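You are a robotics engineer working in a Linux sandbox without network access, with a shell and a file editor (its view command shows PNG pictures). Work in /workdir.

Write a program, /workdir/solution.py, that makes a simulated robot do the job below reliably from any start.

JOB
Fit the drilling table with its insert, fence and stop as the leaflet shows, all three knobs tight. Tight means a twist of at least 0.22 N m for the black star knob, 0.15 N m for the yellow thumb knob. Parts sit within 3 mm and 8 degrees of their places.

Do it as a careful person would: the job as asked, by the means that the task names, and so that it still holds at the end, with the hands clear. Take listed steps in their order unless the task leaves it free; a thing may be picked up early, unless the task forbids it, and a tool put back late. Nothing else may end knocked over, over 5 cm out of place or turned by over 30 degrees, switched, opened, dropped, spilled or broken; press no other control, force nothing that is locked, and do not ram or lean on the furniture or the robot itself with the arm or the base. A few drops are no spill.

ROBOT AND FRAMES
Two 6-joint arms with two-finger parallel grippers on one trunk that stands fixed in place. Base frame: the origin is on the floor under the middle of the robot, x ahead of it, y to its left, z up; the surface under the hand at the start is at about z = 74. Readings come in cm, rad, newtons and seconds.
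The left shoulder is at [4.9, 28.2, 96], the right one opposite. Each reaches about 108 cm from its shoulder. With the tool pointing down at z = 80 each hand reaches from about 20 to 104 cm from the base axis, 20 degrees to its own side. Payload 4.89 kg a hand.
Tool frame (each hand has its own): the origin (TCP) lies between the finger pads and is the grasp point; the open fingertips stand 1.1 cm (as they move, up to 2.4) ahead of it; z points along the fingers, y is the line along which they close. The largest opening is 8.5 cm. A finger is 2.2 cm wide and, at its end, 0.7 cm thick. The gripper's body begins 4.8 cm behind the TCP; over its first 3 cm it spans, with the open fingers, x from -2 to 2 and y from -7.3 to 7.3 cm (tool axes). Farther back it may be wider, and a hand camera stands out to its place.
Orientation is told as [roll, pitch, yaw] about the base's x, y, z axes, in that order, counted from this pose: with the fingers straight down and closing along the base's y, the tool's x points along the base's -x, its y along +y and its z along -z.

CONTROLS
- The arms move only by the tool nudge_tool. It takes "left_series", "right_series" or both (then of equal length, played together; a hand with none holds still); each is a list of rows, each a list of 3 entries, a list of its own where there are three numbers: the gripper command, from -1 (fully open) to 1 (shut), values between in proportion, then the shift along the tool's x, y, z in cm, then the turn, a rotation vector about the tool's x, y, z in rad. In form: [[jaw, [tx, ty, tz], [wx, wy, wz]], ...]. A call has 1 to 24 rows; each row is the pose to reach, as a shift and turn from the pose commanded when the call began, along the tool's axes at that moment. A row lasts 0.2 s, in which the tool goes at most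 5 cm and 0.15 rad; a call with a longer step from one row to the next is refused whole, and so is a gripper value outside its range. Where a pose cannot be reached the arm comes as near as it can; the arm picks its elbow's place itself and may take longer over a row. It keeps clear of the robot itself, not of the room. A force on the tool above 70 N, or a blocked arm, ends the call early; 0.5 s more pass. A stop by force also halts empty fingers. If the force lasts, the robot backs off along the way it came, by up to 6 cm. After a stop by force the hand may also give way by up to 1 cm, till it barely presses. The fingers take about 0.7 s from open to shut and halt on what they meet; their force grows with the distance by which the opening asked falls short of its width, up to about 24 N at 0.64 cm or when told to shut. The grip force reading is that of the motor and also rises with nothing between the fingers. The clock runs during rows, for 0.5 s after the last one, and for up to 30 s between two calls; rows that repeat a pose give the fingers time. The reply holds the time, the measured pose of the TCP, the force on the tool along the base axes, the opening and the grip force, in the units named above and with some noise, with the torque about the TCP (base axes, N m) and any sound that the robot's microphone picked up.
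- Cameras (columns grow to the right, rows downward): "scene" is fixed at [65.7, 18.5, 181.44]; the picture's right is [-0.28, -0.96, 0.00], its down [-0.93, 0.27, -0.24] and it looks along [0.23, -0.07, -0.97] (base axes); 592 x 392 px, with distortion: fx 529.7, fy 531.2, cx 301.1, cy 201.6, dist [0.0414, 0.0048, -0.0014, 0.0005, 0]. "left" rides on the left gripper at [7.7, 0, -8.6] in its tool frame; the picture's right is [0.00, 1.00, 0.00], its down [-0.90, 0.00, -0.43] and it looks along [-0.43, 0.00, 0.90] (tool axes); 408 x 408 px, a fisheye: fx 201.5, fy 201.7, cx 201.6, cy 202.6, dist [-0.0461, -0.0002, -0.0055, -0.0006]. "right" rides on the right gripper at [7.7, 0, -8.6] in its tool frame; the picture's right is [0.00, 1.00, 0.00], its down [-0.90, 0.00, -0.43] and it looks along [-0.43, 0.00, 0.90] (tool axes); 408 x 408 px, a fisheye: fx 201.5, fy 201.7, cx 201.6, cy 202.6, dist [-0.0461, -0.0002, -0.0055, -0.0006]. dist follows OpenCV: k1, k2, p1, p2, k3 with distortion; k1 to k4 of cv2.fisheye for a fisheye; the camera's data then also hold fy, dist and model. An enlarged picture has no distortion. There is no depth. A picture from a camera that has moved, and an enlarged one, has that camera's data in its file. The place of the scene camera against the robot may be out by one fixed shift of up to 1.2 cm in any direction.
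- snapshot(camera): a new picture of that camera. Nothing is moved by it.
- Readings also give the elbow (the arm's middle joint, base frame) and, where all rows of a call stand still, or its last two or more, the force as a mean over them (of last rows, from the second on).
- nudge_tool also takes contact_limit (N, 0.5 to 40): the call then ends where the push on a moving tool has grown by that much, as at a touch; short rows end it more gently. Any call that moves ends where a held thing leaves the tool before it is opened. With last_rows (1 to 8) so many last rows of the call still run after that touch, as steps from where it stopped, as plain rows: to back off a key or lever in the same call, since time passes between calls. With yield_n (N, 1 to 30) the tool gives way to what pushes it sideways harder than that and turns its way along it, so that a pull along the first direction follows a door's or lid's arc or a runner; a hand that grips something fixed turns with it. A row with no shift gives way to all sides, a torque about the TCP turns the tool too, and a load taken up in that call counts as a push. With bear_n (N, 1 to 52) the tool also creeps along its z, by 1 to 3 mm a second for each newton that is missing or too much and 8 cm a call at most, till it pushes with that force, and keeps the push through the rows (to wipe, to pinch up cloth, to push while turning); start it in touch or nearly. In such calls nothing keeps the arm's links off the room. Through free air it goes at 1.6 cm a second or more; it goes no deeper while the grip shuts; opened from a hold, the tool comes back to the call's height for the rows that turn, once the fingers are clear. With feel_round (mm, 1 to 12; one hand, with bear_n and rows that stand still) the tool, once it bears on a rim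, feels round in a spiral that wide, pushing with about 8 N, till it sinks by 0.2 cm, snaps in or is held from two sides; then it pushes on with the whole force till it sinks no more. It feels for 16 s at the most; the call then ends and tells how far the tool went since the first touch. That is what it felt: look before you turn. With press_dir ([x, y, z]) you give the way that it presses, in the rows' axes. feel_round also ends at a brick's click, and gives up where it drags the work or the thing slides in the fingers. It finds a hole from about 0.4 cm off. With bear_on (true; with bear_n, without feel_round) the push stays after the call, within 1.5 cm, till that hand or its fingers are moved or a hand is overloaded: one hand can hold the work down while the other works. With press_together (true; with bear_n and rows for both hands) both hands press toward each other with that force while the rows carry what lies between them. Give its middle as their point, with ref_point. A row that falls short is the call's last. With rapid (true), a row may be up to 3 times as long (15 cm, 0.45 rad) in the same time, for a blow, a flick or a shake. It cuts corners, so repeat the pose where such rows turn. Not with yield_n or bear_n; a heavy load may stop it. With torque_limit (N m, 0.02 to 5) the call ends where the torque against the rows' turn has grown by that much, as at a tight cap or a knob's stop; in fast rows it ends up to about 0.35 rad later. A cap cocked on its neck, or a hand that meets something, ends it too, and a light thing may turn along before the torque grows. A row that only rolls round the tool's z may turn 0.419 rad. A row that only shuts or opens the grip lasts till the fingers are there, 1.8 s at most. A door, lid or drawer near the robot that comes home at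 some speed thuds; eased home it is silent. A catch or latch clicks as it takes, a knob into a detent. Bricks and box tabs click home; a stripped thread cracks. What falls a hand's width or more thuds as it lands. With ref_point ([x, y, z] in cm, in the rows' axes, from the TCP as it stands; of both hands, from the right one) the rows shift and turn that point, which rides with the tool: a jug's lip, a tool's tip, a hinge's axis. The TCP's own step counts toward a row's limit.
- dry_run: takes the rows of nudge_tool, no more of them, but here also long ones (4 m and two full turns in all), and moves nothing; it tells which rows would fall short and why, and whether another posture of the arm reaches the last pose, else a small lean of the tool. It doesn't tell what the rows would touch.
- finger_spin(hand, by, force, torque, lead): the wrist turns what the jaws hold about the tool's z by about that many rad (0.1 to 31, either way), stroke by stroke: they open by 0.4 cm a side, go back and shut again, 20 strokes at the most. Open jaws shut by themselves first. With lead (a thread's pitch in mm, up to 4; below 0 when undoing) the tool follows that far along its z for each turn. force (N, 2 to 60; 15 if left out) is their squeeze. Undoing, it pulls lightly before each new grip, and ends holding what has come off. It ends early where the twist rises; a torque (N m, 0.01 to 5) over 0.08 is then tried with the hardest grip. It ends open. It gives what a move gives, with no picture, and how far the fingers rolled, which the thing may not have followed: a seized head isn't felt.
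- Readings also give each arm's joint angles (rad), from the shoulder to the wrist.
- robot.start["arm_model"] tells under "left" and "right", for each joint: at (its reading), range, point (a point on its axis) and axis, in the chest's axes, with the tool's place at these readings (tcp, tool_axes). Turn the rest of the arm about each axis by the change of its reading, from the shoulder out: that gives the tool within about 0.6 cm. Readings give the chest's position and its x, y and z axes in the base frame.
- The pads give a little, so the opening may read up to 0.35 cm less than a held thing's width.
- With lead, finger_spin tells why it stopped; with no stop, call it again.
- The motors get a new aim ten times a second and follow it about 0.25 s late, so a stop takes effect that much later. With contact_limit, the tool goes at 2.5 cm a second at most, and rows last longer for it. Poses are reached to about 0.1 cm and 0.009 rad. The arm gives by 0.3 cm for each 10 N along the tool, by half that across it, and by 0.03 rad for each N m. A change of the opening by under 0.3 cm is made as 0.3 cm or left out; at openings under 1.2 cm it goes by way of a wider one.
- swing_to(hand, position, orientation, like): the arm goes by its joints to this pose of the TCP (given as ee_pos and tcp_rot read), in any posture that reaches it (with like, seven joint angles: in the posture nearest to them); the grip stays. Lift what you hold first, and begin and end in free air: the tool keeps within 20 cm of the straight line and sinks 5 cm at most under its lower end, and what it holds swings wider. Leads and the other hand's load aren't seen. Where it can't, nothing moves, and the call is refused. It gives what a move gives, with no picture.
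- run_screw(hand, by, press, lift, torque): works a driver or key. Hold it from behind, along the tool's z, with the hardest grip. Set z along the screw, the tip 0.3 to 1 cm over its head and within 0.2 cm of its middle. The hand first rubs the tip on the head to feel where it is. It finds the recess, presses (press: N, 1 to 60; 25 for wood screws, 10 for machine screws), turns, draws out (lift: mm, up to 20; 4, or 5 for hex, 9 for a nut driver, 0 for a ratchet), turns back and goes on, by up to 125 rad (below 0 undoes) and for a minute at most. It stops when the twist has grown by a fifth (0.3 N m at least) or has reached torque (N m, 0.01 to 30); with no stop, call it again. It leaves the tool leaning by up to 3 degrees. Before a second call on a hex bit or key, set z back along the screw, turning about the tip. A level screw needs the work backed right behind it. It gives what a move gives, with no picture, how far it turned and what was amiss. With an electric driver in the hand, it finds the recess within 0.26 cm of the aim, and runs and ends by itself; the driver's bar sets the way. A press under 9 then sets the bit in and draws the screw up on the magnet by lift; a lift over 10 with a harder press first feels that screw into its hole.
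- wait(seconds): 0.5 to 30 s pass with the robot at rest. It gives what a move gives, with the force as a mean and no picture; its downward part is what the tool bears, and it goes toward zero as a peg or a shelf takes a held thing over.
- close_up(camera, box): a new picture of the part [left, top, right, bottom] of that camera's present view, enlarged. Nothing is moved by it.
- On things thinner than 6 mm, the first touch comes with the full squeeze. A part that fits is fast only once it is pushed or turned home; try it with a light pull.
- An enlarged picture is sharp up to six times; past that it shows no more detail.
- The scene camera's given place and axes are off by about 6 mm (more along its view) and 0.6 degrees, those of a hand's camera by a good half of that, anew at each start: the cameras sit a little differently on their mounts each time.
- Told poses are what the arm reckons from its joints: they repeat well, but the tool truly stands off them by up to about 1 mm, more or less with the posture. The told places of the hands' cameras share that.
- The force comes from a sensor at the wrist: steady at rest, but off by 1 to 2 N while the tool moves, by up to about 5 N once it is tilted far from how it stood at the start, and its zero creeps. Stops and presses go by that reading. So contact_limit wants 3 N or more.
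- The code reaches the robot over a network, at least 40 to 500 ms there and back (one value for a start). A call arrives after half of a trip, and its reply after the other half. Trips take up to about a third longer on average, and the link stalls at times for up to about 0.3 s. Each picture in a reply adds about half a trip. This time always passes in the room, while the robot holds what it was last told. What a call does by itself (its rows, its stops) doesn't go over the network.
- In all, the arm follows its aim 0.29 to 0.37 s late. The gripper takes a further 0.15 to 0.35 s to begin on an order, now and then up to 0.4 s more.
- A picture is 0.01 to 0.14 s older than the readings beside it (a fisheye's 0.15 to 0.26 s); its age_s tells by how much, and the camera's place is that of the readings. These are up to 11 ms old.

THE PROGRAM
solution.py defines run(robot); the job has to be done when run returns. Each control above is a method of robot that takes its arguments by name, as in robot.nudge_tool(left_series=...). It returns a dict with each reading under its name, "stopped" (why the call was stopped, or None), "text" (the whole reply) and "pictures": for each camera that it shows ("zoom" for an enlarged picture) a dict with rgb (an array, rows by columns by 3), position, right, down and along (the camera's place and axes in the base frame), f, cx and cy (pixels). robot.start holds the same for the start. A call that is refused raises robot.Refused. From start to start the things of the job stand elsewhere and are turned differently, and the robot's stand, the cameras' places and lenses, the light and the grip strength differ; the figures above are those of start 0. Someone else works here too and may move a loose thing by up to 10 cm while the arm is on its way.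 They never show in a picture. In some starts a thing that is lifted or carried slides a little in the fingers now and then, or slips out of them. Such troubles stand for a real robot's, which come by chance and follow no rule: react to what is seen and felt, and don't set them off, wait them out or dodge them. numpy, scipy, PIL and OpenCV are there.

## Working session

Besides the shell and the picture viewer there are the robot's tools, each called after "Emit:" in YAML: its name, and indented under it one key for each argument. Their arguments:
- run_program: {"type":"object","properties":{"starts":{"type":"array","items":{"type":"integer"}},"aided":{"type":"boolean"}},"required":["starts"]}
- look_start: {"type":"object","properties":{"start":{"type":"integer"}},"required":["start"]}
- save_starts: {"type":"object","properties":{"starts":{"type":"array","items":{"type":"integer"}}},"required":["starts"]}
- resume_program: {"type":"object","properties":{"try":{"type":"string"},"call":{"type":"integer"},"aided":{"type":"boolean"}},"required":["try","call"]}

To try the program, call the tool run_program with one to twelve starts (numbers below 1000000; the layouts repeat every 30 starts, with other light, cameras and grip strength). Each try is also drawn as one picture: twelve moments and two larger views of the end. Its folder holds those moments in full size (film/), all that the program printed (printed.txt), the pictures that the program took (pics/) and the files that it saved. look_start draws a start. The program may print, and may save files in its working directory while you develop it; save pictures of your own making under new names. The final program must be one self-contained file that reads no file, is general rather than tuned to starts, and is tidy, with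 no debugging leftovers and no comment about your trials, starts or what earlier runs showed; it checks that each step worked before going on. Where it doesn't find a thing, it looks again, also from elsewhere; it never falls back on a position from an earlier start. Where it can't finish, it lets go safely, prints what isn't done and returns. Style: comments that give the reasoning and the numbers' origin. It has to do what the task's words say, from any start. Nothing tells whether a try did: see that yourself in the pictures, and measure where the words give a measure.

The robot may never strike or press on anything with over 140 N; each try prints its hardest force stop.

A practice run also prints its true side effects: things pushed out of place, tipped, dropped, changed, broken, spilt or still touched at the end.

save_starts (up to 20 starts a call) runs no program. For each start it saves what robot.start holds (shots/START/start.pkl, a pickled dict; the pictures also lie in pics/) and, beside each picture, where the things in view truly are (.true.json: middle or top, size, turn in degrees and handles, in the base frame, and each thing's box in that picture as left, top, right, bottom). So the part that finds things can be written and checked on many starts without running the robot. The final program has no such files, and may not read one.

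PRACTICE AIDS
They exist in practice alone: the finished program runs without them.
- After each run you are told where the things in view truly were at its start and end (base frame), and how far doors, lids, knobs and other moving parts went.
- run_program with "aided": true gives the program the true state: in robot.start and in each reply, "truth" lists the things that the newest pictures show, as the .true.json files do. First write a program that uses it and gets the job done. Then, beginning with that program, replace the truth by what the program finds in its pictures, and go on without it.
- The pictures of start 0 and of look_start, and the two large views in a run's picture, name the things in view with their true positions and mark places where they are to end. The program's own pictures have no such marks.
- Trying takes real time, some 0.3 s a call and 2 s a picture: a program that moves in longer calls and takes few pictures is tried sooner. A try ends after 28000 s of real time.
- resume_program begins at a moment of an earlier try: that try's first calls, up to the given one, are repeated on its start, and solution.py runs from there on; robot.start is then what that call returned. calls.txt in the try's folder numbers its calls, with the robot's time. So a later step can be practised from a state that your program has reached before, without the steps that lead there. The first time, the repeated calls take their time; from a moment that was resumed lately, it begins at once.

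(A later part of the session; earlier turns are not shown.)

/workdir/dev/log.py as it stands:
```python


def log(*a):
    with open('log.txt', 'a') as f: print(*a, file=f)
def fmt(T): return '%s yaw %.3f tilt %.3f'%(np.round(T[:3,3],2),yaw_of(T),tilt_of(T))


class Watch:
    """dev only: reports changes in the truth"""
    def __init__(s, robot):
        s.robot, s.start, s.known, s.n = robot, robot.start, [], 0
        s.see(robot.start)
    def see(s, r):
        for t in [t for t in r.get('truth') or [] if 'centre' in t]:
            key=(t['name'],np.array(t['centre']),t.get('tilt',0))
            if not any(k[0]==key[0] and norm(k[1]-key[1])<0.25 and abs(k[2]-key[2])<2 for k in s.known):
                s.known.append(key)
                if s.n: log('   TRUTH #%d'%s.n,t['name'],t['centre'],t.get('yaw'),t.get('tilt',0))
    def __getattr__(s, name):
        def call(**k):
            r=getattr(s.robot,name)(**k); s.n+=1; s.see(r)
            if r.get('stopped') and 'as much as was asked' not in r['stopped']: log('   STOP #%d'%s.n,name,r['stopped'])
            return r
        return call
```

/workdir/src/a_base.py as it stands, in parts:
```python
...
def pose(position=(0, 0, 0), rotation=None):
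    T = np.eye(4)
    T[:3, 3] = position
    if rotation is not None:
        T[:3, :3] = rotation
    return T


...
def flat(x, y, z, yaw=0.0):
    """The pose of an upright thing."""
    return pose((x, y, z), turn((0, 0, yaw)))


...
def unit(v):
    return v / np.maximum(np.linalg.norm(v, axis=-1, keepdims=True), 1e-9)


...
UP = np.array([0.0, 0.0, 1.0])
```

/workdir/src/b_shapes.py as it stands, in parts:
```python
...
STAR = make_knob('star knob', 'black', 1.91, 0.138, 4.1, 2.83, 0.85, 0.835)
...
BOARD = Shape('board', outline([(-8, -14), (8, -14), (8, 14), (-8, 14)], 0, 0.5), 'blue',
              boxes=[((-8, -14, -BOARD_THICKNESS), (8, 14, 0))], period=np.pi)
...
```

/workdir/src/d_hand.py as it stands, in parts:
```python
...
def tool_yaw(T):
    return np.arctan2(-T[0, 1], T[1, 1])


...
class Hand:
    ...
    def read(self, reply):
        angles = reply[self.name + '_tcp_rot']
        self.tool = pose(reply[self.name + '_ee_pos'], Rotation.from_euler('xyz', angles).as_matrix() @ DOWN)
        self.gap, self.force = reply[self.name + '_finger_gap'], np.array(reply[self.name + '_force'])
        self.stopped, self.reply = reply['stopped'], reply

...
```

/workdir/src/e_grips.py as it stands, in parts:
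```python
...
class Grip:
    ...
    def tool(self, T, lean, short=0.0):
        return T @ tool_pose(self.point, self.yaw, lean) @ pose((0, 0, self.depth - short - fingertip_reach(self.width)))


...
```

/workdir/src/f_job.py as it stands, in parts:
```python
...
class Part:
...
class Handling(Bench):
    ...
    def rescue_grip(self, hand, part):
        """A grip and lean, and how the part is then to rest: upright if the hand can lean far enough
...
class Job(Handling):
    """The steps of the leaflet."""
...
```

```bash
cd /workdir && grep survey runs/023_start12/log.txt; cat > dev/t8.py <<'E'
exec(open('/workdir/dev/load.py').read())
log=lambda *a: print(*a)
class H:
    def reaches(s,T): return True
J=Job.__new__(Job)
ax=unit(np.array([92.59,-20.99,76.89])-np.array([94.6,-20.57,76.88]))
R=Rotation.align_vectors([ax],[UP])[0].as_matrix()
star=Part(STAR,pose((94.62,-20.56,76.8),R))
J.parts=[star,Part(STAR,flat(92.6,-28.3,74.9)),Part(BOARD,flat(93,-23,74.9))]
g,lean,rest=J.rescue_grip(H(),star)
G=g.tool(star.pose,lean); print(G.round(2),tool_yaw(G))
E
python3 dev/t8.py; tail -5 runs/023_start12/calls.txt; grep -c dry_run runs/023_start12/calls.txt; grep -n -v dry_run runs/023_start12/calls.txt | tail -3
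```

```text
survey table [85.17  7.83 76.5 ] yaw -0.010 tilt 0.000
survey fence [94.63 42.15 74.9 ] yaw 0.241 tilt 0.000
survey stop [88.84 47.92 74.9 ] yaw 0.250 tilt 0.000
survey insert [90.86 34.   74.9 ] yaw 0.240 tilt 0.000
survey thumb knob [ 96.19 -31.04  74.9 ] yaw 0.520 tilt 0.000
survey star knob [ 96.22 -19.61  74.9 ] yaw -0.529 tilt 0.000
survey star knob [ 90.27 -25.1   74.9 ] yaw 0.520 tilt 0.000
survey washer [ 96.3  -11.67  75.7 ] yaw 0.000 tilt 0.000
survey washer [ 89.33 -11.67  75.7 ] yaw -0.000 tilt 0.000
rescue star knob cost 4.43 lean -1.70 (0, 0, 3.45) 0.52 [ 0.79 -1.36  0.  ]
[[-9.800e-01 -2.000e-01 -7.000e-02  9.133e+01]
 [-1.600e-01  9.300e-01 -3.300e-01 -2.085e+01]
 [ 1.300e-01 -3.100e-01 -9.400e-01  7.799e+01]
 [ 0.000e+00  0.000e+00  0.000e+00  1.000e+00]] 0.20759224310888827
296 398.6 s nudge_tool
297 398.7 s close_up
298 399.0 s dry_run
299 401.8 s nudge_tool
300 401.9 s close_up
67
297:297 398.7 s close_up
299:299 401.8 s nudge_tool
300:300 401.9 s close_up
```

```bash
cd /workdir && for d in runs/02[0-3]_*; do f=$d/log.txt; [ -f $f ] || f=$d/printed.txt; grep -B3 -A1 'left the tool' $f | grep -v '^--' | grep 'TRUTH\|STOP' | cut -c1-110 | sed "s|^|$(basename $d) |"; done; grep -h "Trying" runs/023*/printed.txt
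```

```text
020_start1    TRUTH #101 drilling insert [82.5, 26.4, 74.7] -70.0 0
020_start1    STOP #101 nudge_tool stopped in row 7 (left hand): the held thing left the tool; the commanded pose is now 
021_start4    TRUTH #83 drilling insert [60.8, 7.1, 81.8] -90.0 1
021_start4    TRUTH #84 drilling insert [61.0, 7.1, 76.4] -90.0 16
021_start4    STOP #84 nudge_tool stopped in row 4 (left hand): the held thing left the tool; the commanded pose is now t
022_start12    TRUTH #260 black star knob [88.9, -8.8, 76.9] -99.0 0
022_start12    STOP #260 nudge_tool stopped in row 9 (right hand): the held thing left the tool; the commanded pose is now
022_start12    TRUTH #358 fence stop [78.0, 24.5, 75.3] -145.0 63
022_start12    STOP #358 nudge_tool stopped in row 13 (left hand): the held thing left the tool; the commanded pose is now
022_start14    TRUTH #83 drilling insert [79.1, 25.8, 74.7] -87.0 0
022_start14    STOP #83 nudge_tool stopped in row 7 (left hand): the held thing left the tool; the commanded pose is now t
022_start14    TRUTH #385 fence stop [74.6, 28.5, 75.7] -95.0 89
022_start14    STOP #385 nudge_tool stopped in row 13 (left hand): the held thing left the tool; the commanded pose is now
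022_start15    TRUTH #78 drilling insert [82.8, 30.2, 75.6] -85.0 0
022_start15    STOP #78 nudge_tool stopped in row 6 (left hand): the held thing left the tool; the commanded pose is now t
022_start15    TRUTH #104 drilling insert [61.0, 7.6, 76.5] -90.0 17
022_start15    STOP #104 nudge_tool stopped in row 10 (left hand): the held thing left the tool; the commanded pose is now
022_start19    TRUTH #361 fence stop [89.0, 47.0, 79.0] -83.0 0
022_start19    STOP #363 nudge_tool stopped in row 6 (left hand): the held thing left the tool; the commanded pose is now 
023_start12    TRUTH #272 black star knob [92.6, -21.0, 76.8] -78.0 90
023_start12    STOP #272 nudge_tool stopped in row 5 (right hand): the held thing left the tool; the commanded pose is now
023_start14    TRUTH #425 fence stop [85.4, 43.2, 77.5] -92.0 0
023_start14    STOP #425 nudge_tool stopped in row 6 (left hand): the held thing left the tool; the commanded pose is now 
023_start15    STOP #85 nudge_tool stopped in row 4 (left hand): the held thing left the tool; the commanded pose is now t
023_start15    STOP #451 nudge_tool stopped in row 4 (left hand): the held thing left the tool; the commanded pose is now 
023_start4    TRUTH #370 black star knob [78.1, -7.6, 76.0] -113.0 0
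023_start4    STOP #370 nudge_tool stopped in row 10 (right hand): the held thing left the tool; the commanded pose is no
Trying again: the table is not back in its place
Trying again: the star knob slipped out of the fingers
Trying again: the stop slipped out of the fingers
Trying again: the insert slipped out of the fingers
Trying again: the stop slipped out of the fingers
Trying again: the star knob slipped out of the fingers
Trying again: the table is not back in its place
```

```bash
cd /workdir && for s in 4 10; do echo == $s; grep -B14 -A3 HOME runs/023_start$s/log.txt | grep -v 'update\|measure' | cut -c1-220; done; grep -n "contact_limit': 25" runs/023_start*/log.txt | cut -c1-200
```

```text
== 4
    left t=1654.8 [64.08  5.3  92.  ] F [ 0.   0.2 -0.5] gap 8.51  
    left t=1657.9 [64.52  8.63 92.  ] F [ 0.1 -0.2 -0.2] gap 8.51  
HOME [-20.07   0.16  -0.  ] yaw -0.012 tilt 0.000
    left t=1661.0 [64.78  5.3  92.01] F [ 0.3  1.1 -0.5] gap 8.51  
    left t=1664.2 [64.56  8.68 92.01] F [ 0.6 -0.3 -0.4] gap 8.51  
--
    left t=1687.9 [85.02  5.46 91.97] F [0.3 0.4 0. ] gap 8.51  
    left t=1691.0 [84.8   8.78 91.98] F [0.2 0.3 0.4] gap 8.51  
HOME [ 0.07 -0.01  0.  ] yaw -0.006 tilt 0.000
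    left t=1695.1 [ 51.99  47.91 101.98] F [ 0.4  0.5 -0.4] gap 8.51  
== 10
    left t=1221.2 [74.31  7.52 92.07] F [ 0.   1.3 -0.4] gap 8.52  
    left t=1224.3 [75.09 10.69 91.98] F [ 0.   0.3 -1.1] gap 8.52  
HOME [-8.57 -0.07  0.  ] yaw 0.000 tilt 0.000
    left t=1227.5 [75.07  7.37 92.03] F [ 1.   1.  -1.5] gap 8.52  
    left t=1230.5 [75.05 10.69 91.98] F [ 0.8 -0.4 -1. ] gap 8.52  
--
    left t=1248.6 [83.51  6.84 92.02] F [ 0.5  1.1 -0.9] gap 8.52  
    left t=1251.6 [83.5  10.23 91.99] F [ 0.5  0.3 -1.1] gap 8.52  
HOME [-0.14 -0.05  0.  ] yaw 0.000 tilt 0.000
    left t=1255.6 [ 52.02  48.08 102.02] F [ 0.1  0.1 -0.5] gap 8.52  
runs/023_start10/log.txt:707:    left t=1214.9 [63.58  9.99 76.02] F [-10.1   0.9   3.2] gap 8.52  {'contact_limit': 25}
runs/023_start10/log.txt:717:    left t=1217.5 [67.26  9.86 75.83] F [ 0.8  0.4 -1.1] gap 8.52 stopped in row 9 (left hand): the force on the tool changed by as much {'contact_limit': 25}
runs/023_start10/log.txt:769:    left t=1244.8 [76.38  9.19 76.02] F [-9.1  1.6  2.1] gap 8.52  {'contact_limit': 25}
runs/023_start14/log.txt:743:    left t=1503.1 [63.88  7.7  75.98] F [-9.4 -0.5  1. ] gap 8.52  {'contact_limit': 25}
runs/023_start14/log.txt:753:    left t=1508.7 [74.98  7.91 76.16] F [-5.4 -1.9  1.1] gap 8.52  {'contact_limit': 25}
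runs/023_start14/log.txt:763:    left t=1511.2 [78.38  7.99 76.09] F [-7.6 -0.1  0.5] gap 8.52  {'contact_limit': 25}
runs/023_start15/log.txt:767:    left t=1279.3 [64.2   6.7  76.03] F [-7.6 -0.7  0.8] gap 8.52  {'contact_limit': 25}
runs/023_start15/log.txt:777:    left t=1284.6 [75.22  7.28 76.08] F [-9.6 -0.6  3.6] gap 8.52  {'contact_limit': 25}
runs/023_start15/log.txt:786:    left t=1286.6 [78.75  7.48 76.08] F [-7.8  0.3  1.3] gap 8.52  {'contact_limit': 25}
runs/023_start4/log.txt:888:    left t=1651.0 [56.84  7.02 75.98] F [ 0.7  0.5 -0.2] gap 8.51 stopped in row 10 (left hand): the force on the tool changed by as muc {'contact_limit': 25}
runs/023_start4/log.txt:941:    left t=1679.1 [67.11  7.11 75.96] F [-9.2  0.7  2.1] gap 8.51  {'contact_limit': 25}
runs/023_start4/log.txt:950:    left t=1684.1 [77.7   7.11 76.11] F [-8.9 -0.8  3.1] gap 8.51  {'contact_limit': 25}
```

```bash
cd /workdir && for s in 14 15 10; do echo == $s; grep -v '^    \(left\|right\)\|update\|twist\|find \|measure table\|aslant' runs/023_start$s/log.txt | grep -A22 'left the tool\|seek' | cut -c1-150 | head -75; done
```

```text
== 14
   STOP #425 nudge_tool stopped in row 6 (left hand): the held thing left the tool; the commanded pose is now the measured one
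  seek stop [(0.65, [86.0, 44.0]), (0.36, [90.0, 44.0]), (0.31, [83.0, 43.0])]
  make out stop [86.58 43.28 74.96] yaw -0.043 tilt 0.009 [85.44 43.31 77.55] from [85.1 43.3 78.9] worth 0.90
  measure fence [68.11  7.62 76.5 ] yaw -0.004 tilt 0.000 worth 0.88
  measure fence [68.12  7.52 76.5 ] yaw -0.004 tilt 0.000 worth 0.91
  measure fence [68.12  7.54 76.5 ] yaw -0.004 tilt 0.000 matched 0.88
  measure stop [86.65 43.33 74.8 ] yaw -0.034 tilt 0.009 worth 0.95
  measure stop [86.64 43.26 74.82] yaw -0.040 tilt 0.009 worth 0.93
  measure stop [86.61 43.29 74.88] yaw -0.039 tilt 0.009 matched 0.90
PLACE stop [18.35 32.31 -1.82] tilt 0.009 askew 0.035
pick stop yaw 0.00 0.0
  pregrasp matched 0.99
  down to -0.04
   TRUTH #459 fence stop [85.4, 43.2, 79.0] -92.0 0
  hold fits 0.97 0.98 [ 0.04 -0.03 -0.07] [ 0.006 -0.001  0.008]
  hold stop [-0.08  0.04 -0.  ] [ 0.    -0.001  0.   ] matched 0.97
   TRUTH #461 fence stop [66.2, 10.9, 87.0] -91.0 0
   TRUTH #462 fence stop [66.2, 11.0, 83.1] -90.0 0
  base matched 0.90 [-0.01  0.03 -0.  ] -0.006
  hold fits 0.96 0.98 [ 0.06 -0.13 -0.07] [ 0.026 -0.002  0.034]
  hold stop [-0.02  0.    0.  ] [ 0.     0.001 -0.002] matched 0.96
   TRUTH #465 fence stop [66.8, 10.9, 82.0] -90.0 0
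   TRUTH #467 fence stop [66.8, 10.9, 81.5] -91.0 0
  lowered stop 0 left 2.09 [-0.031  0.005]
== 15
   STOP #85 nudge_tool stopped in row 4 (left hand): the held thing left the tool; the commanded pose is now the measured one
  seek insert [(0.66, [86.0, 34.0]), (0.25, [95.0, 29.0]), (0.22, [72.0, 21.0]), (0.21, [85.0, 31.0])]
  make out insert [86.53 33.48 74.92] yaw 0.011 tilt 0.013 [86.54 33.47 75.61] from [86.6 33.5 75.7] worth 0.99
  measure insert [86.54 33.47 74.87] yaw 0.018 tilt 0.013 worth 1.00
  measure insert [86.54 33.46 74.93] yaw 0.010 tilt 0.013 worth 0.97
  measure insert [86.54 33.46 74.92] yaw 0.013 tilt 0.013 matched 0.97
PLACE insert [26.43 25.69 -0.18] tilt 0.013 askew 0.000
pick insert yaw 0.00 0.0
  pregrasp matched 0.97
  down to 0.03
   TRUTH #121 drilling insert [86.4, 33.5, 77.1] -89.0 0
  hold fits 0.77 1.00 [-0.05 -0.    0.07] [ 0.002 -0.024  0.001]
  hold insert [-0.09 -0.01  0.07] [ 0.002 -0.024  0.002] matched 1.00
   TRUTH #123 drilling insert [61.1, 6.6, 81.3] -88.0 1
   TRUTH #124 drilling insert [61.2, 6.7, 78.4] -88.0 1
  base matched 1.00 [ 0.   -0.02 -0.  ] -0.000
  hold fits 0.70 1.00 [-0.19  0.06  0.4 ] [-0.001 -0.003 -0.001]
  hold insert [-0.02  0.    0.4 ] [-0.001 -0.004 -0.001] matched 1.00
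   TRUTH #127 drilling insert [61.1, 6.6, 77.7] -87.0 1
   TRUTH #130 drilling insert [61.1, 6.7, 76.2] -88.0 1
  lowered insert 0 left 0.28 [0.055 0.034]
   TRUTH #131 drilling insert [61.2, 6.8, 75.8] -88.0 0
  insert proud -0.02
  insert proud -0.01
--
   STOP #451 nudge_tool stopped in row 4 (left hand): the held thing left the tool; the commanded pose is now the measured one
  seek stop [(0.64, [87.0, 48.0]), (0.39, [91.0, 48.0]), (0.34, [84.0, 47.0])]
  make out stop [87.83 47.54 74.97] yaw 0.017 tilt 0.008 [86.69 47.5  77.57] from [86.3 47.5 78.9] worth 0.93
  measure fence [68.37  6.71 76.5 ] yaw 0.038 tilt 0.000 worth 0.98
  measure fence [68.35  6.65 76.5 ] yaw 0.037 tilt 0.000 worth 1.00
  measure fence [68.36  6.67 76.5 ] yaw 0.037 tilt 0.000 matched 0.99
  measure stop [87.9  47.55 74.81] yaw 0.026 tilt 0.008 worth 0.94
  measure stop [87.85 47.46 74.84] yaw 0.018 tilt 0.008 worth 0.91
  measure stop [87.81 47.5  74.92] yaw 0.019 tilt 0.008 matched 0.88
PLACE stop [20.96 36.58 -1.78] tilt 0.008 askew 0.018
pick stop yaw 0.00 0.0
  pregrasp matched 1.00
  down to -0.03
  hold fits 1.00 1.00 [-0.06 -0.02  0.03] [ 0.004 -0.005  0.004]
  hold stop [-0.01 -0.04 -0.  ] [ 0.    -0.001 -0.012] matched 1.00
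   TRUTH #490 fence stop [66.4, 10.2, 87.0] -89.0 0
   TRUTH #491 fence stop [66.4, 10.2, 83.0] -89.0 0
  base matched 1.00 [-0.02 -0.03 -0.  ] 0.001
  hold fits 1.00 1.00 [-0.06 -0.05  0.05] [ 0.009 -0.003  0.008]
  hold stop [ 0.02 -0.01 -0.  ] [ 0.    -0.     0.003] matched 1.00
   TRUTH #494 fence stop [67.0, 10.2, 81.9] -88.0 1
   TRUTH #495 fence stop [67.0, 10.1, 79.3] -88.0 1
  lowered stop 0 left 0.04 [ 0.027 -0.058]
  measure fence [68.36  6.72 76.5 ] yaw 0.037 tilt 0.000 worth 0.99
== 10
  seek star knob [(0.59, [89.0, -25.0]), (0.55, [105.0, -10.0]), (0.52, [84.0, -24.0]), (0.45, [105.0, 3.0])]
  make out star knob [ 88.21 -25.1   74.95] yaw -0.469 tilt 0.025 [ 88.25 -25.07  77.  ] from [ 88.3 -25.   78.3] worth 0.92
  measure star knob [ 88.18 -25.08  74.92] yaw -0.470 tilt 0.025 worth 0.91
  measure star knob [ 88.23 -25.09  74.89] yaw -0.472 tilt 0.025 worth 0.91
  measure star knob [ 88.19 -25.08  74.95] yaw -0.474 tilt 0.025 matched 0.89
PLACE star knob [ 19.   -23.19  -3.35] tilt 0.025 askew 0.000
pick star knob yaw 0.00 0.0
  pregrasp matched 0.88
  down to -0.03
   TRUTH #361 black star knob [88.3, -25.0, 78.4] -87.0 1
  hold fits 0.82 0.86 [-0.12  0.02  0.06] [-0.006 -0.017 -0.001]
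  hold star knob [-0.07  0.13  0.  ] [-0.    -0.001  0.005] matched 0.82
   TRUTH #363 black star knob [70.9, -0.7, 84.3] -60.0 1
   TRUTH #364 black star knob [70.9, -0.6, 83.1] -60.0 1
  base matched 0.87 [0.04 0.04 0.  ] 0.000
  hold fits 0.89 0.91 [-0.11  0.01  0.07] [-0.005 -0.016 -0.001]
  hold star knob [-0.02  0.02  0.  ] [ 0.    -0.001  0.001] matched 0.89
   TRUTH #367 black star knob [70.9, -0.6, 81.9] -60.0 1
   TRUTH #368 black star knob [70.9, -0.6, 81.1] -60.0 0
   TRUTH #368 black star knob [72.3, 19.3, 80.3] -155.0 0
  lowered star knob 0 left 0.08 [ 0.008 -0.002]
  measure star knob [70.95 -0.58 79.03] yaw -0.010 tilt 0.000 worth 0.91
  measure star knob [70.98 -0.63 79.03] yaw -0.016 tilt 0.000 worth 0.89
```

```bash
cd /workdir && grep -n 'lowered star' runs/023_start4/log.txt; grep -v 'update\|twist\|find \|measure table\|aslant' runs/023_start4/log.txt | grep -B28 -A16 'lowered star knob 1' | cut -c1-170
```

```text
353:  lowered star knob 0 left 0.43 [0.025 0.013]
355:  lowered star knob 1 left 0.43 [0.025 0.013]
358:  lowered star knob 2 left 0.43 [0.025 0.013]
378:  lowered star knob 0 left 0.02 [ 0.01  -0.007]
630:  lowered star knob 0 left 0.09 [-0.014  0.   ]
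PLACE star knob [ 18.73 -43.66  -3.38] tilt 0.000 askew 0.000
pick star knob yaw 0.00 0.0
    right t=348.5 [ 90.5  -26.33  84.89] F [ 0.  -0.2  0.6] gap 4.83  
    right t=350.9 [ 90.63 -26.32  82.66] F [-0.2  0.   1.1] gap 4.83  
    right t=352.4 [ 90.55 -26.34  81.98] F [0.2 0.3 0.8] gap 4.83  {'contact_limit': 7}
  pregrasp matched 0.79
    right t=353.5 [ 90.55 -26.34  81.98] F [0.4 0.2 0.5] gap 4.83  
    right t=358.2 [ 90.56 -26.37  79.08] F [0.  0.7 0.1] gap 4.83  {'contact_limit': 4}
  down to 0.03
    right t=360.2 [ 90.56 -26.37  79.09] F [0.  0.6 0. ] gap 3.81  
   TRUTH #288 black star knob [90.6, -26.5, 78.4] -93.0 0
    right t=361.7 [ 90.53 -26.4   80.56] F [ 0.1  0.1 -0.4] gap 3.81  
  hold fits 0.76 0.78 [-0.03  0.01  0.05] [-0.001  0.003  0.004]
  hold star knob [-0.    0.04  0.  ] [-0.001  0.    -0.004] matched 0.76
   TRUTH #290 black star knob [71.4, 17.0, 86.5] -120.0 0
    right t=366.0 [71.27 16.98 88.67] F [ 0.2 -0.2  0.5] gap 3.81  
   TRUTH #291 black star knob [71.4, 16.9, 83.1] -120.0 0
    right t=368.5 [71.29 16.97 85.28] F [0.5 0.  0.4] gap 3.81  {'contact_limit': 7}
  base matched 0.87 [ 0.04 -0.04  0.  ] 0.001
  hold fits 0.85 0.86 [-0.04 -0.    0.06] [-0.     0.001  0.   ]
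  hold star knob [ 0.02 -0.    0.  ] [-0.     0.    -0.004] matched 0.85
   TRUTH #294 black star knob [71.4, 16.9, 81.6] -120.0 0
    right t=370.1 [71.24 16.97 84.11] F [0.5 0.7 0.3] gap 3.81  
    right t=371.2 [71.25 16.98 84.1 ] F [ 0.4  0.5 -0.3] gap 3.81  
   TRUTH #296 black star knob [71.4, 17.0, 81.1] -120.0 0
    right t=372.9 [71.26 17.01 83.6 ] F [0.2 0.6 0.8] gap 3.81 stopped in row 5 (right hand): the force on the tool changed by as muc {'contact_limit': 4}
  lowered star knob 0 left 0.43 [0.025 0.013]
    right t=374.4 [71.26 17.01 83.6 ] F [-0.9 -0.2  8.1] gap 3.81  {'bear_n': 8, 'press_dir': [0.0019999986666669337, 0.0009999978333343417, 0.9999975000017082]}
  lowered star knob 1 left 0.43 [0.025 0.013]
   STOP #298 nudge_tool stopped in row 4 (right hand): it sank and bears again, or is held from two sides; the commanded pose is now the measured one
    right t=378.4 [71.26 17.01 83.6 ] F [-0.5 -0.6  1.2] gap 3.81 stopped in row 4 (right hand): it sank and bears again, or is held fro {'bear_n': 8, 'press_dir': [0.001
  lowered star knob 2 left 0.43 [0.025 0.013]
   TRUTH #299 drilling insert [61.2, 7.0, 75.8] -89.0 0
   TRUTH #299 fence washer [71.5, 17.2, 78.1] -93.0 0
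   TRUTH #299 fence washer [71.8, -2.7, 78.1] -105.0 0
   TRUTH #299 black star knob [71.4, 17.0, 82.6] -120.0 1
    right t=380.0 [71.29 17.08 85.13] F [-0.5  0.1 -0.1] gap 3.81  
  base matched 0.88 [0.17 0.26 0.  ] 0.002
  hold fits 0.49 0.84 [-0.25 -0.01  0.42] [-0.004 -0.007  0.001]
  hold star knob [-0.08  0.    0.42] [-0.004 -0.008  0.007] matched 0.84
   TRUTH #302 black star knob [71.5, 17.2, 82.0] -120.0 0
    right t=381.6 [71.37 17.32 84.51] F [ 0.4  0.6 -0.1] gap 3.81  
    right t=382.7 [71.38 17.32 84.48] F [ 0.6  0.2 -0.3] gap 3.81  
    right t=383.9 [71.37 17.33 84.51] F [0.2 0.1 0.2] gap 3.81  
    right t=385.0 [71.35 17.31 84.48] F [-0.6  0.9  0. ] gap 3.81  
```

```bash
cd /workdir && for s in 10 14 15; do echo == $s; grep 'twist\|  spin' runs/023_start$s/log.txt | cut -c1-170; done | head -70
```

```text
== 10
  spin t=459 [72.24 19.44 83.98] 17.802 7 None
  spin t=525 [72.17 19.44 83.67] 15.708 6 None
   STOP #303 finger_spin the twist at the wrist rose to the torque asked for
  spin t=564 [72.23 19.37 83.63] 4.398 4 the twist at the wrist rose to the torque asked for
  twist 0.22 idle 0.01 0.450
  twist 0.59 idle 0.01 0.442
  spin t=740 [70.9  -0.66 84.09] 17.977 7 None
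  spin t=806 [70.92 -0.69 84.05] 15.708 6 None
   STOP #394 finger_spin the twist at the wrist rose to the torque asked for
  spin t=844 [70.88 -0.72 83.95] 4.398 4 the twist at the wrist rose to the torque asked for
  twist 0.28 idle 0.01 0.456
  twist 0.38 idle 0.01 0.444
  spin t=1068 [68.59 13.03 86.21] 17.802 7 None
  spin t=1133 [68.59 13.06 85.99] 15.708 6 None
   STOP #518 finger_spin the twist at the wrist rose to the torque asked for
  spin t=1170 [68.6  13.01 86.04] 4.398 4 the twist at the wrist rose to the torque asked for
  twist 0.23 idle 0.00 0.520
== 14
  spin t=612 [71.25 17.71 83.98] 17.802 7 None
  spin t=681 [71.28 17.75 83.86] 15.708 6 None
   STOP #313 finger_spin the twist at the wrist rose to the torque asked for
  spin t=720 [71.35 17.68 83.75] 4.451 4 the twist at the wrist rose to the torque asked for
  twist 0.29 idle -0.01 0.507
  twist 0.43 idle -0.01 0.495
  spin t=893 [71.47 -2.45 83.94] 17.977 7 None
  spin t=961 [71.5  -2.44 83.75] 15.708 6 None
   STOP #380 finger_spin the twist at the wrist rose to the torque asked for
  spin t=999 [71.48 -2.43 83.61] 4.451 4 the twist at the wrist rose to the torque asked for
  twist 0.21 idle -0.02 0.463
  twist 0.06 idle -0.02 0.450
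  twist 0.43 idle -0.02 0.433
  spin t=1339 [68.06 10.98 86.26] 17.802 7 None
  spin t=1403 [68.05 10.99 86.12] 15.708 6 None
   STOP #536 finger_spin the twist at the wrist rose to the torque asked for
  spin t=1439 [68.02 10.96 86.1 ] 4.468 4 the twist at the wrist rose to the torque asked for
  twist 0.14 idle 0.00 0.520
  twist 0.22 idle 0.00 0.506
  twist 0.12 idle 0.00 0.492
  twist 0.30 idle 0.00 0.475
== 15
  spin t=502 [71.23 17.13 83.99] 17.802 7 None
  spin t=570 [71.16 16.96 83.73] 15.708 6 None
   STOP #336 finger_spin the twist at the wrist rose to the torque asked for
  spin t=608 [71.31 17.08 83.74] 4.433 4 the twist at the wrist rose to the torque asked for
  twist 0.16 idle -0.01 0.501
  twist 0.16 idle -0.01 0.491
  twist 0.40 idle -0.01 0.474
  spin t=756 [72.05 -2.96 84.  ] 17.977 7 None
  spin t=822 [72.06 -2.96 83.83] 15.708 6 None
   STOP #406 finger_spin the twist at the wrist rose to the torque asked for
  spin t=859 [72.04 -3.   83.92] 4.433 4 the twist at the wrist rose to the torque asked for
  twist 0.28 idle 0.00 0.477
  twist 0.23 idle 0.00 0.464
  twist 0.27 idle 0.00 0.449
  twist 0.45 idle 0.00 0.438
  spin t=1133 [68.14 10.31 86.22] 17.802 7 None
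  spin t=1198 [68.15 10.34 86.06] 15.708 6 None
   STOP #564 finger_spin the twist at the wrist rose to the torque asked for
  spin t=1234 [68.17 10.37 86.04] 4.451 4 the twist at the wrist rose to the torque asked for
  twist 0.23 idle 0.00 0.515
```

```bash
cd /workdir && ls runs/023_start14 runs/023_start14/film; grep -n finger_spin runs/023_start14/calls.txt; cat dev/e7.py; sed -n 1,40p dev/e6.py
```

```text
runs/023_start14:
calls.txt
film
film.png
log.txt
pics
printed.txt
solution.py

runs/023_start14/film:
00_0s.png
01_40s.png
02_87s.png
03_126s.png
04_196s.png
05_277s.png
06_433s.png
07_681s.png
08_893s.png
09_1070s.png
10_1339s.png
11_1526s.png
311:311 612.4 s finger_spin
312:312 681.0 s finger_spin
313:313 719.5 s finger_spin
378:378 892.8 s finger_spin
379:379 961.1 s finger_spin
380:380 998.8 s finger_spin
534:534 1338.6 s finger_spin
535:535 1402.9 s finger_spin
536:536 1439.0 s finger_spin
def run(robot):
    b=Bot(robot)
    b.go('left',[52,48,102],down(0)); b.go('right',[52,-48,102],down(0))
    s=robot.snapshot(camera='scene'); p=s['pictures']['scene']; out={'scene':p,'truth':s['truth'],'tiles':[]}
    A=np.array([p['right'],p['down'],p['along']])
    for c in ((91,40),(88,8),(92,-23)):
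        P=np.array([[c[0]+i*14,c[1]+j*19,76] for i in(1,-1) for j in(1,-1)]); q=(P-p['position'])@A.T; u=q[:,:2]/q[:,2:]*p['f']+[p['cx'],p['cy']]
        lo=np.clip(u.min(0),0,[592,392]);hi=np.clip(u.max(0),0,[592,392])
        r=robot.close_up(camera='scene',box=[int(v) for v in (*lo,*hi)]); out['tiles'].append(r['pictures']['zoom'])
    b.go('left',[87,41,92],down(0)); b.settle('left'); b.zoom('left',[92,41,76],15)
    b.go('left',[82,8,92],down(0)); b.settle('left'); b.zoom('left',[87,8,76],16)
    b.go('right',[86,-22,92],down(0)); b.settle('right'); b.zoom('right',[93,-22,76],14)
    out['hand']=b.shots; out['start']=robot.start['pictures']
    pickle.dump(out,open('shots.pkl','wb'))
def run(robot):
    b=Bot(robot)
    h='right'
    b.go('left',[55,50,100],down(0))
    cmd=list(b.pose(h))
    def path(poses,jaw=-1):
        rows=[[jaw,list(map(float,cmd[1].T@(p-cmd[0]))),list(map(float,Rot.from_matrix(cmd[1].T@R).as_rotvec()))] for p,R in poses]
        b.last=robot.nudge_tool(right_series=rows); cmd[:]=poses[-1]
        p,R=b.pose(h)
        return np.round(p-cmd[0],2),np.round(Rot.from_matrix(R@cmd[1].T).as_rotvec(),3)
    def line(p,R):
        n=int(max(1,np.ceil(np.linalg.norm(p-cmd[0])/4),np.ceil(Rot.from_matrix(cmd[1].T@R).magnitude()/.13)))
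        w=Rot.from_matrix(cmd[1].T@R).as_rotvec()
        return [(cmd[0]+(p-cmd[0])*k/n,cmd[1]@Rot.from_rotvec(w*k/n).as_matrix()) for k in range(1,n+1)]

    p0=np.array([76,8,86.])
    print('long',*path(line(p0,down(0))))
    rng=np.random.default_rng(1)
    for name,kick,hold in (('0.3',[.3,.15,.3],0),('0.6',[.6,.3,.6],0),('1.5',[1.5,.7,1.5],0),('0.6 hold',[.6,.3,.6],2),('-0.6',[-.6,-.3,.6],0),('x only',[.6,0,0],0),('y only',[0,.6,0],0)):
        print(name)
        for k in range(7):
            p=p0+(rng.normal(0,.1,3) if k>2 else 0)
            e=path([(p+kick,down(0))]*(1+hold)+[(p,down(0))]); print('  ',k,*e)
```

```bash
cd /workdir && mkdir -p old/src_023 && cp src/*.py old/src_023/ && cat > solution.py <<'E'
import numpy as np
def run(robot):
    h='left'
    def tq(n=6):
        return np.array([robot.wait(seconds=0.5)[h+'_ft_torque'][2] for _ in range(n)])
    print('idle',tq(), robot.start[h+'_finger_gap'])
    robot.nudge_tool(left_series=[[1,[0,0,0],[0,0,0]]]*3)
    print('shut',tq())
    for k in range(26):
        r=robot.nudge_tool(left_series=[[1,[0,0,0],[0,0,0.015 if k<12 else 0.04]]]*3)
        t=tq(5)
        print(k,r[h+'_tcp_rot'][2],r[h+'_finger_gap'],r[h+'_ft_torque'][2],t,'%.2f'%t.mean(),r['stopped'],[l for l in r['text'].split('\n') if 'sound' in l or 'crack' in l])
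    print(robot.wait(seconds=2)['text'])
E
```

```text
(no output)
```

Emit:
resume_program:
  try: "023_start14"
  call: 536
  aided: true

```text
start 14: the program ran to its end; ended at 1707 s after 170 calls; force stops 0; side effects: none; picture: runs/024_start14/film.png
truly, at the start (base frame, cm): drilling table middle [88.8, 8.0, 76.7], turned -89.0 degrees; drilling insert middle [87.2, 33.7, 75.6], turned -94.0 degrees; drilling fence middle [95.5, 40.2, 78.1], turned -94.0 degrees; fence stop middle [88.3, 47.7, 77.5], turned -94.0 degrees; fence washer middle [89.0, -12.7, 75.8], turned -88.0 degrees; fence washer middle [96.0, -12.5, 75.8], turned -88.0 degrees; black star knob middle [96.2, -20.5, 76.9], turned -88.0 degrees; black star knob middle [90.4, -26.2, 76.9], turned -88.0 degrees; yellow thumb knob middle [96.6, -32.0, 76.3], turned -88.0 degrees
truly, at the end (base frame, cm): drilling table middle [64.9, 7.5, 76.7], turned -90.0 degrees; drilling insert middle [61.0, 7.4, 75.8], turned -90.0 degrees; drilling fence middle [70.3, 7.5, 79.7], turned -90.0 degrees; fence stop middle [66.9, 11.0, 79.3], turned -90.0 degrees; fence washer middle [71.4, -2.5, 78.1], turned -76.0 degrees; fence washer middle [71.5, 17.5, 78.1], turned -88.0 degrees; black star knob middle [71.4, -2.5, 80.3], turned -95.0 degrees; black star knob middle [71.4, 17.5, 80.3], turned -92.0 degrees; yellow thumb knob middle [68.0, 11.0, 83.3], turned -90.0 degrees; fence board middle [91.1, 40.5, 74.4], turned -94.0 degrees; knob board middle [92.8, -22.6, 74.8], turned -88.0 degrees
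idle [-0.01  0.   -0.01 -0.01  0.    0.  ] 4.2
shut [-0.01 -0.01 -0.01 -0.01  0.   -0.02]
0 -0.014 0.0 0.0 [-0.01  0.01  0.   -0.01 -0.01] -0.00 None []
1 -0.035 0.0 -0.02 [-0.02 -0.02 -0.01 -0.02 -0.02] -0.02 None []
2 -0.045 0.0 -0.01 [ 0.   -0.01  0.    0.    0.01] 0.00 None []
3 -0.063 0.0 0.01 [0.   0.   0.   0.01 0.02] 0.01 None []
4 -0.075 0.0 0.01 [0.01 0.01 0.   0.01 0.02] 0.01 None []
5 -0.093 0.0 -0.01 [-0.01 -0.01  0.    0.01  0.  ] -0.00 None []
6 -0.108 0.0 0.0 [-0.01  0.    0.    0.    0.  ] -0.00 None []
7 -0.12 0.0 0.0 [0.02 0.01 0.01 0.01 0.01] 0.01 None []
8 -0.136 0.0 0.01 [ 0.    0.    0.    0.   -0.01] -0.00 None []
9 -0.148 0.0 0.0 [-0.01 -0.01 -0.01 -0.01  0.  ] -0.01 None []
10 -0.166 0.0 -0.02 [-0.02 -0.01 -0.02 -0.02 -0.01] -0.02 None []
11 -0.184 0.0 0.0 [ 0.   -0.01  0.    0.    0.  ] -0.00 None []
12 -0.222 0.0 0.0 [ 0.   -0.01 -0.01  0.   -0.01] -0.01 None []
13 -0.26 0.0 -0.03 [-0.03 -0.01 -0.02 -0.02 -0.02] -0.02 None []
14 -0.304 0.0 0.01 [0.   0.   0.   0.01 0.01] 0.00 None []
15 -0.342 0.0 0.01 [0.   0.01 0.   0.01 0.  ] 0.00 None []
16 -0.38 0.0 0.0 [0.   0.01 0.   0.   0.  ] 0.00 None []
17 -0.421 0.0 0.0 [ 0.    0.   -0.01 -0.01 -0.01] -0.01 None []
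18 -0.461 0.0 0.01 [0.01 0.   0.01 0.01 0.01] 0.01 None []
19 -0.499 0.0 -0.03 [-0.03 -0.03 -0.03 -0.03 -0.03] -0.03 None []
20 -0.545 0.0 -0.03 [-0.02 -0.02 -0.02 -0.02 -0.02] -0.02 None []
21 -0.58 0.0 -0.01 [-0.01 -0.01 -0.01 -0.01 -0.01] -0.01 None []
22 -0.618 0.0 -0.02 [-0.03 -0.02 -0.03 -0.02 -0.03] -0.03 None []
23 -0.663 0.0 -0.02 [-0.01 -0.01 -0.01 -0.02 -0.02] -0.01 None []
24 -0.698 0.0 -0.03 [-0.03 -0.03 -0.03 -0.03 -0.03] -0.03 None []
25 -0.74 0.0 -0.02 [-0.03 -0.02 -0.03 -0.02 -0.03] -0.03 None []
t: 1706.5
left_ee_pos: [51.97, 47.94, 102.15]
left_tcp_rot: [0.002, 0.0, -0.738]
left_force: [0.5, -0.3, -0.8]
left_mean force: [0.26, -0.05, -0.73]
left_ft_torque: [0.0, 0.03, -0.03]
left_finger_gap: 0.0
left_grip_force: 24.6
left_joint angles: [-0.421, -0.07, 0.0, 1.953, 1.887, 1.571, -1.161]
left_elbow: [3.6, 40.2, 138.39]
right_ee_pos: [68.02, 10.97, 86.1]
right_tcp_rot: [0.001, 0.01, 0.525]
right_force: [0.0, -0.7, 0.0]
right_mean force: [-0.05, -0.67, -0.01]
right_ft_torque: [0.09, 0.03, 0.0]
right_finger_gap: 4.11
right_grip_force: 0.0
right_joint angles: [0.541, 0.902, 0.0, 0.977, 1.869, 1.569, 0.016]
right_elbow: [34.21, -24.2, 122.31]
chest position: [0.01, 0.01, 95.99]
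chest axes: [[1.0, 0.0, 0.0], [0.0, 1.0, 0.0], [0.0, 0.0, 1.0]]
```

```bash
cd /workdir && sed -i "s/h='left'/h='right'/; s/left_series/right_series/g; s/    print(robot.wait(seconds=2)\['text'\])//" solution.py && cat solution.py | head -8
```

```text
import numpy as np
def run(robot):
    h='right'
    def tq(n=6):
        return np.array([robot.wait(seconds=0.5)[h+'_ft_torque'][2] for _ in range(n)])
    print('idle',tq(), robot.start[h+'_finger_gap'])
    robot.nudge_tool(right_series=[[1,[0,0,0],[0,0,0]]]*3)
    print('shut',tq())
```

Emit:
resume_program:
  try: "023_start14"
  call: 536
  aided: true

```text
start 14: the program ran to its end; ended at 1705 s after 169 calls; force stops 0; side effects: drill thumb is still touched; picture: runs/025_start14/film.png
truly, at the start (base frame, cm): drilling table middle [88.8, 8.0, 76.7], turned -89.0 degrees; drilling insert middle [87.2, 33.7, 75.6], turned -94.0 degrees; drilling fence middle [95.5, 40.2, 78.1], turned -94.0 degrees; fence stop middle [88.3, 47.7, 77.5], turned -94.0 degrees; fence washer middle [89.0, -12.7, 75.8], turned -88.0 degrees; fence washer middle [96.0, -12.5, 75.8], turned -88.0 degrees; black star knob middle [96.2, -20.5, 76.9], turned -88.0 degrees; black star knob middle [90.4, -26.2, 76.9], turned -88.0 degrees; yellow thumb knob middle [96.6, -32.0, 76.3], turned -88.0 degrees
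truly, at the end (base frame, cm): drilling table middle [64.9, 7.5, 76.7], turned -91.0 degrees; drilling insert middle [60.9, 7.4, 75.8], turned -91.0 degrees; drilling fence middle [70.2, 7.4, 79.7], turned -90.0 degrees; fence stop middle [66.8, 10.9, 79.3], turned -91.0 degrees; fence washer middle [71.3, -2.6, 78.1], turned -77.0 degrees; fence washer middle [71.5, 17.3, 78.1], turned -88.0 degrees; black star knob middle [71.3, -2.6, 80.3], turned -95.0 degrees; black star knob middle [71.5, 17.4, 80.3], turned -92.0 degrees; yellow thumb knob middle [68.0, 10.9, 83.3], turned -125.0 degrees; fence board middle [91.1, 40.5, 74.4], turned -94.0 degrees; knob board middle [92.8, -22.6, 74.8], turned -88.0 degrees
idle [-0.01  0.    0.   -0.01  0.   -0.01] 4.11
shut [ 0.05 -0.08 -0.07  0.06  0.04 -0.07]
0 0.52 2.73 0.07 [ 0.01  0.09 -0.02  0.09 -0.03] 0.03 None []
1 0.506 2.73 0.13 [ 0.01  0.01  0.14  0.   -0.01] 0.03 None []
2 0.491 2.73 0.22 [0.05 0.13 0.03 0.03 0.04] 0.06 None []
3 0.476 2.73 0.23 [0.07 0.15 0.02 0.04 0.18] 0.09 None []
4 0.462 2.73 0.22 [0.05 0.15 0.17 0.08 0.04] 0.10 None []
5 0.448 2.73 0.22 [0.15 0.09 0.08 0.16 0.05] 0.11 None []
6 0.433 2.73 0.22 [0.21 0.16 0.19 0.18 0.17] 0.18 None []
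7 0.417 2.73 0.21 [0.09 0.2  0.18 0.19 0.18] 0.17 None []
8 0.4 2.73 0.24 [0.18 0.17 0.06 0.19 0.09] 0.14 None []
9 0.389 2.73 0.29 [0.16 0.07 0.15 0.08 0.18] 0.13 None []
10 0.372 2.73 0.3 [0.08 0.08 0.2  0.08 0.17] 0.12 None []
11 0.358 2.73 0.29 [0.19 0.07 0.1  0.1  0.17] 0.13 None []
12 0.321 2.73 0.35 [0.16 0.13 0.12 0.13 0.11] 0.13 None []
13 0.281 2.73 0.4 [0.19 0.2  0.11 0.2  0.16] 0.17 None []
14 0.242 2.73 0.38 [0.16 0.12 0.24 0.25 0.12] 0.18 None []
15 0.204 2.73 0.41 [0.22 0.13 0.22 0.2  0.21] 0.20 None []
16 0.167 2.76 0.42 [0.31 0.17 0.15 0.19 0.17] 0.20 None []
17 0.119 2.76 0.34 [0.2  0.14 0.2  0.22 0.21] 0.19 None []
18 0.088 2.76 0.54 [0.25 0.2  0.22 0.23 0.19] 0.22 None []
19 0.047 2.76 0.58 [0.3  0.27 0.25 0.24 0.16] 0.24 None []
20 0.01 2.76 0.64 [0.37 0.25 0.29 0.3  0.27] 0.30 None []
21 -0.031 2.76 0.66 [0.29 0.27 0.28 0.28 0.29] 0.28 None []
22 -0.068 2.76 0.67 [0.25 0.22 0.27 0.31 0.3 ] 0.27 None []
23 -0.108 2.79 0.6 [0.35 0.31 0.29 0.3  0.22] 0.29 None []
24 -0.157 2.79 0.47 [0.33 0.2  0.28 0.18 0.13] 0.22 None []
25 -0.195 2.85 0.51 [0.25 0.26 0.2  0.19 0.26] 0.23 None []
```

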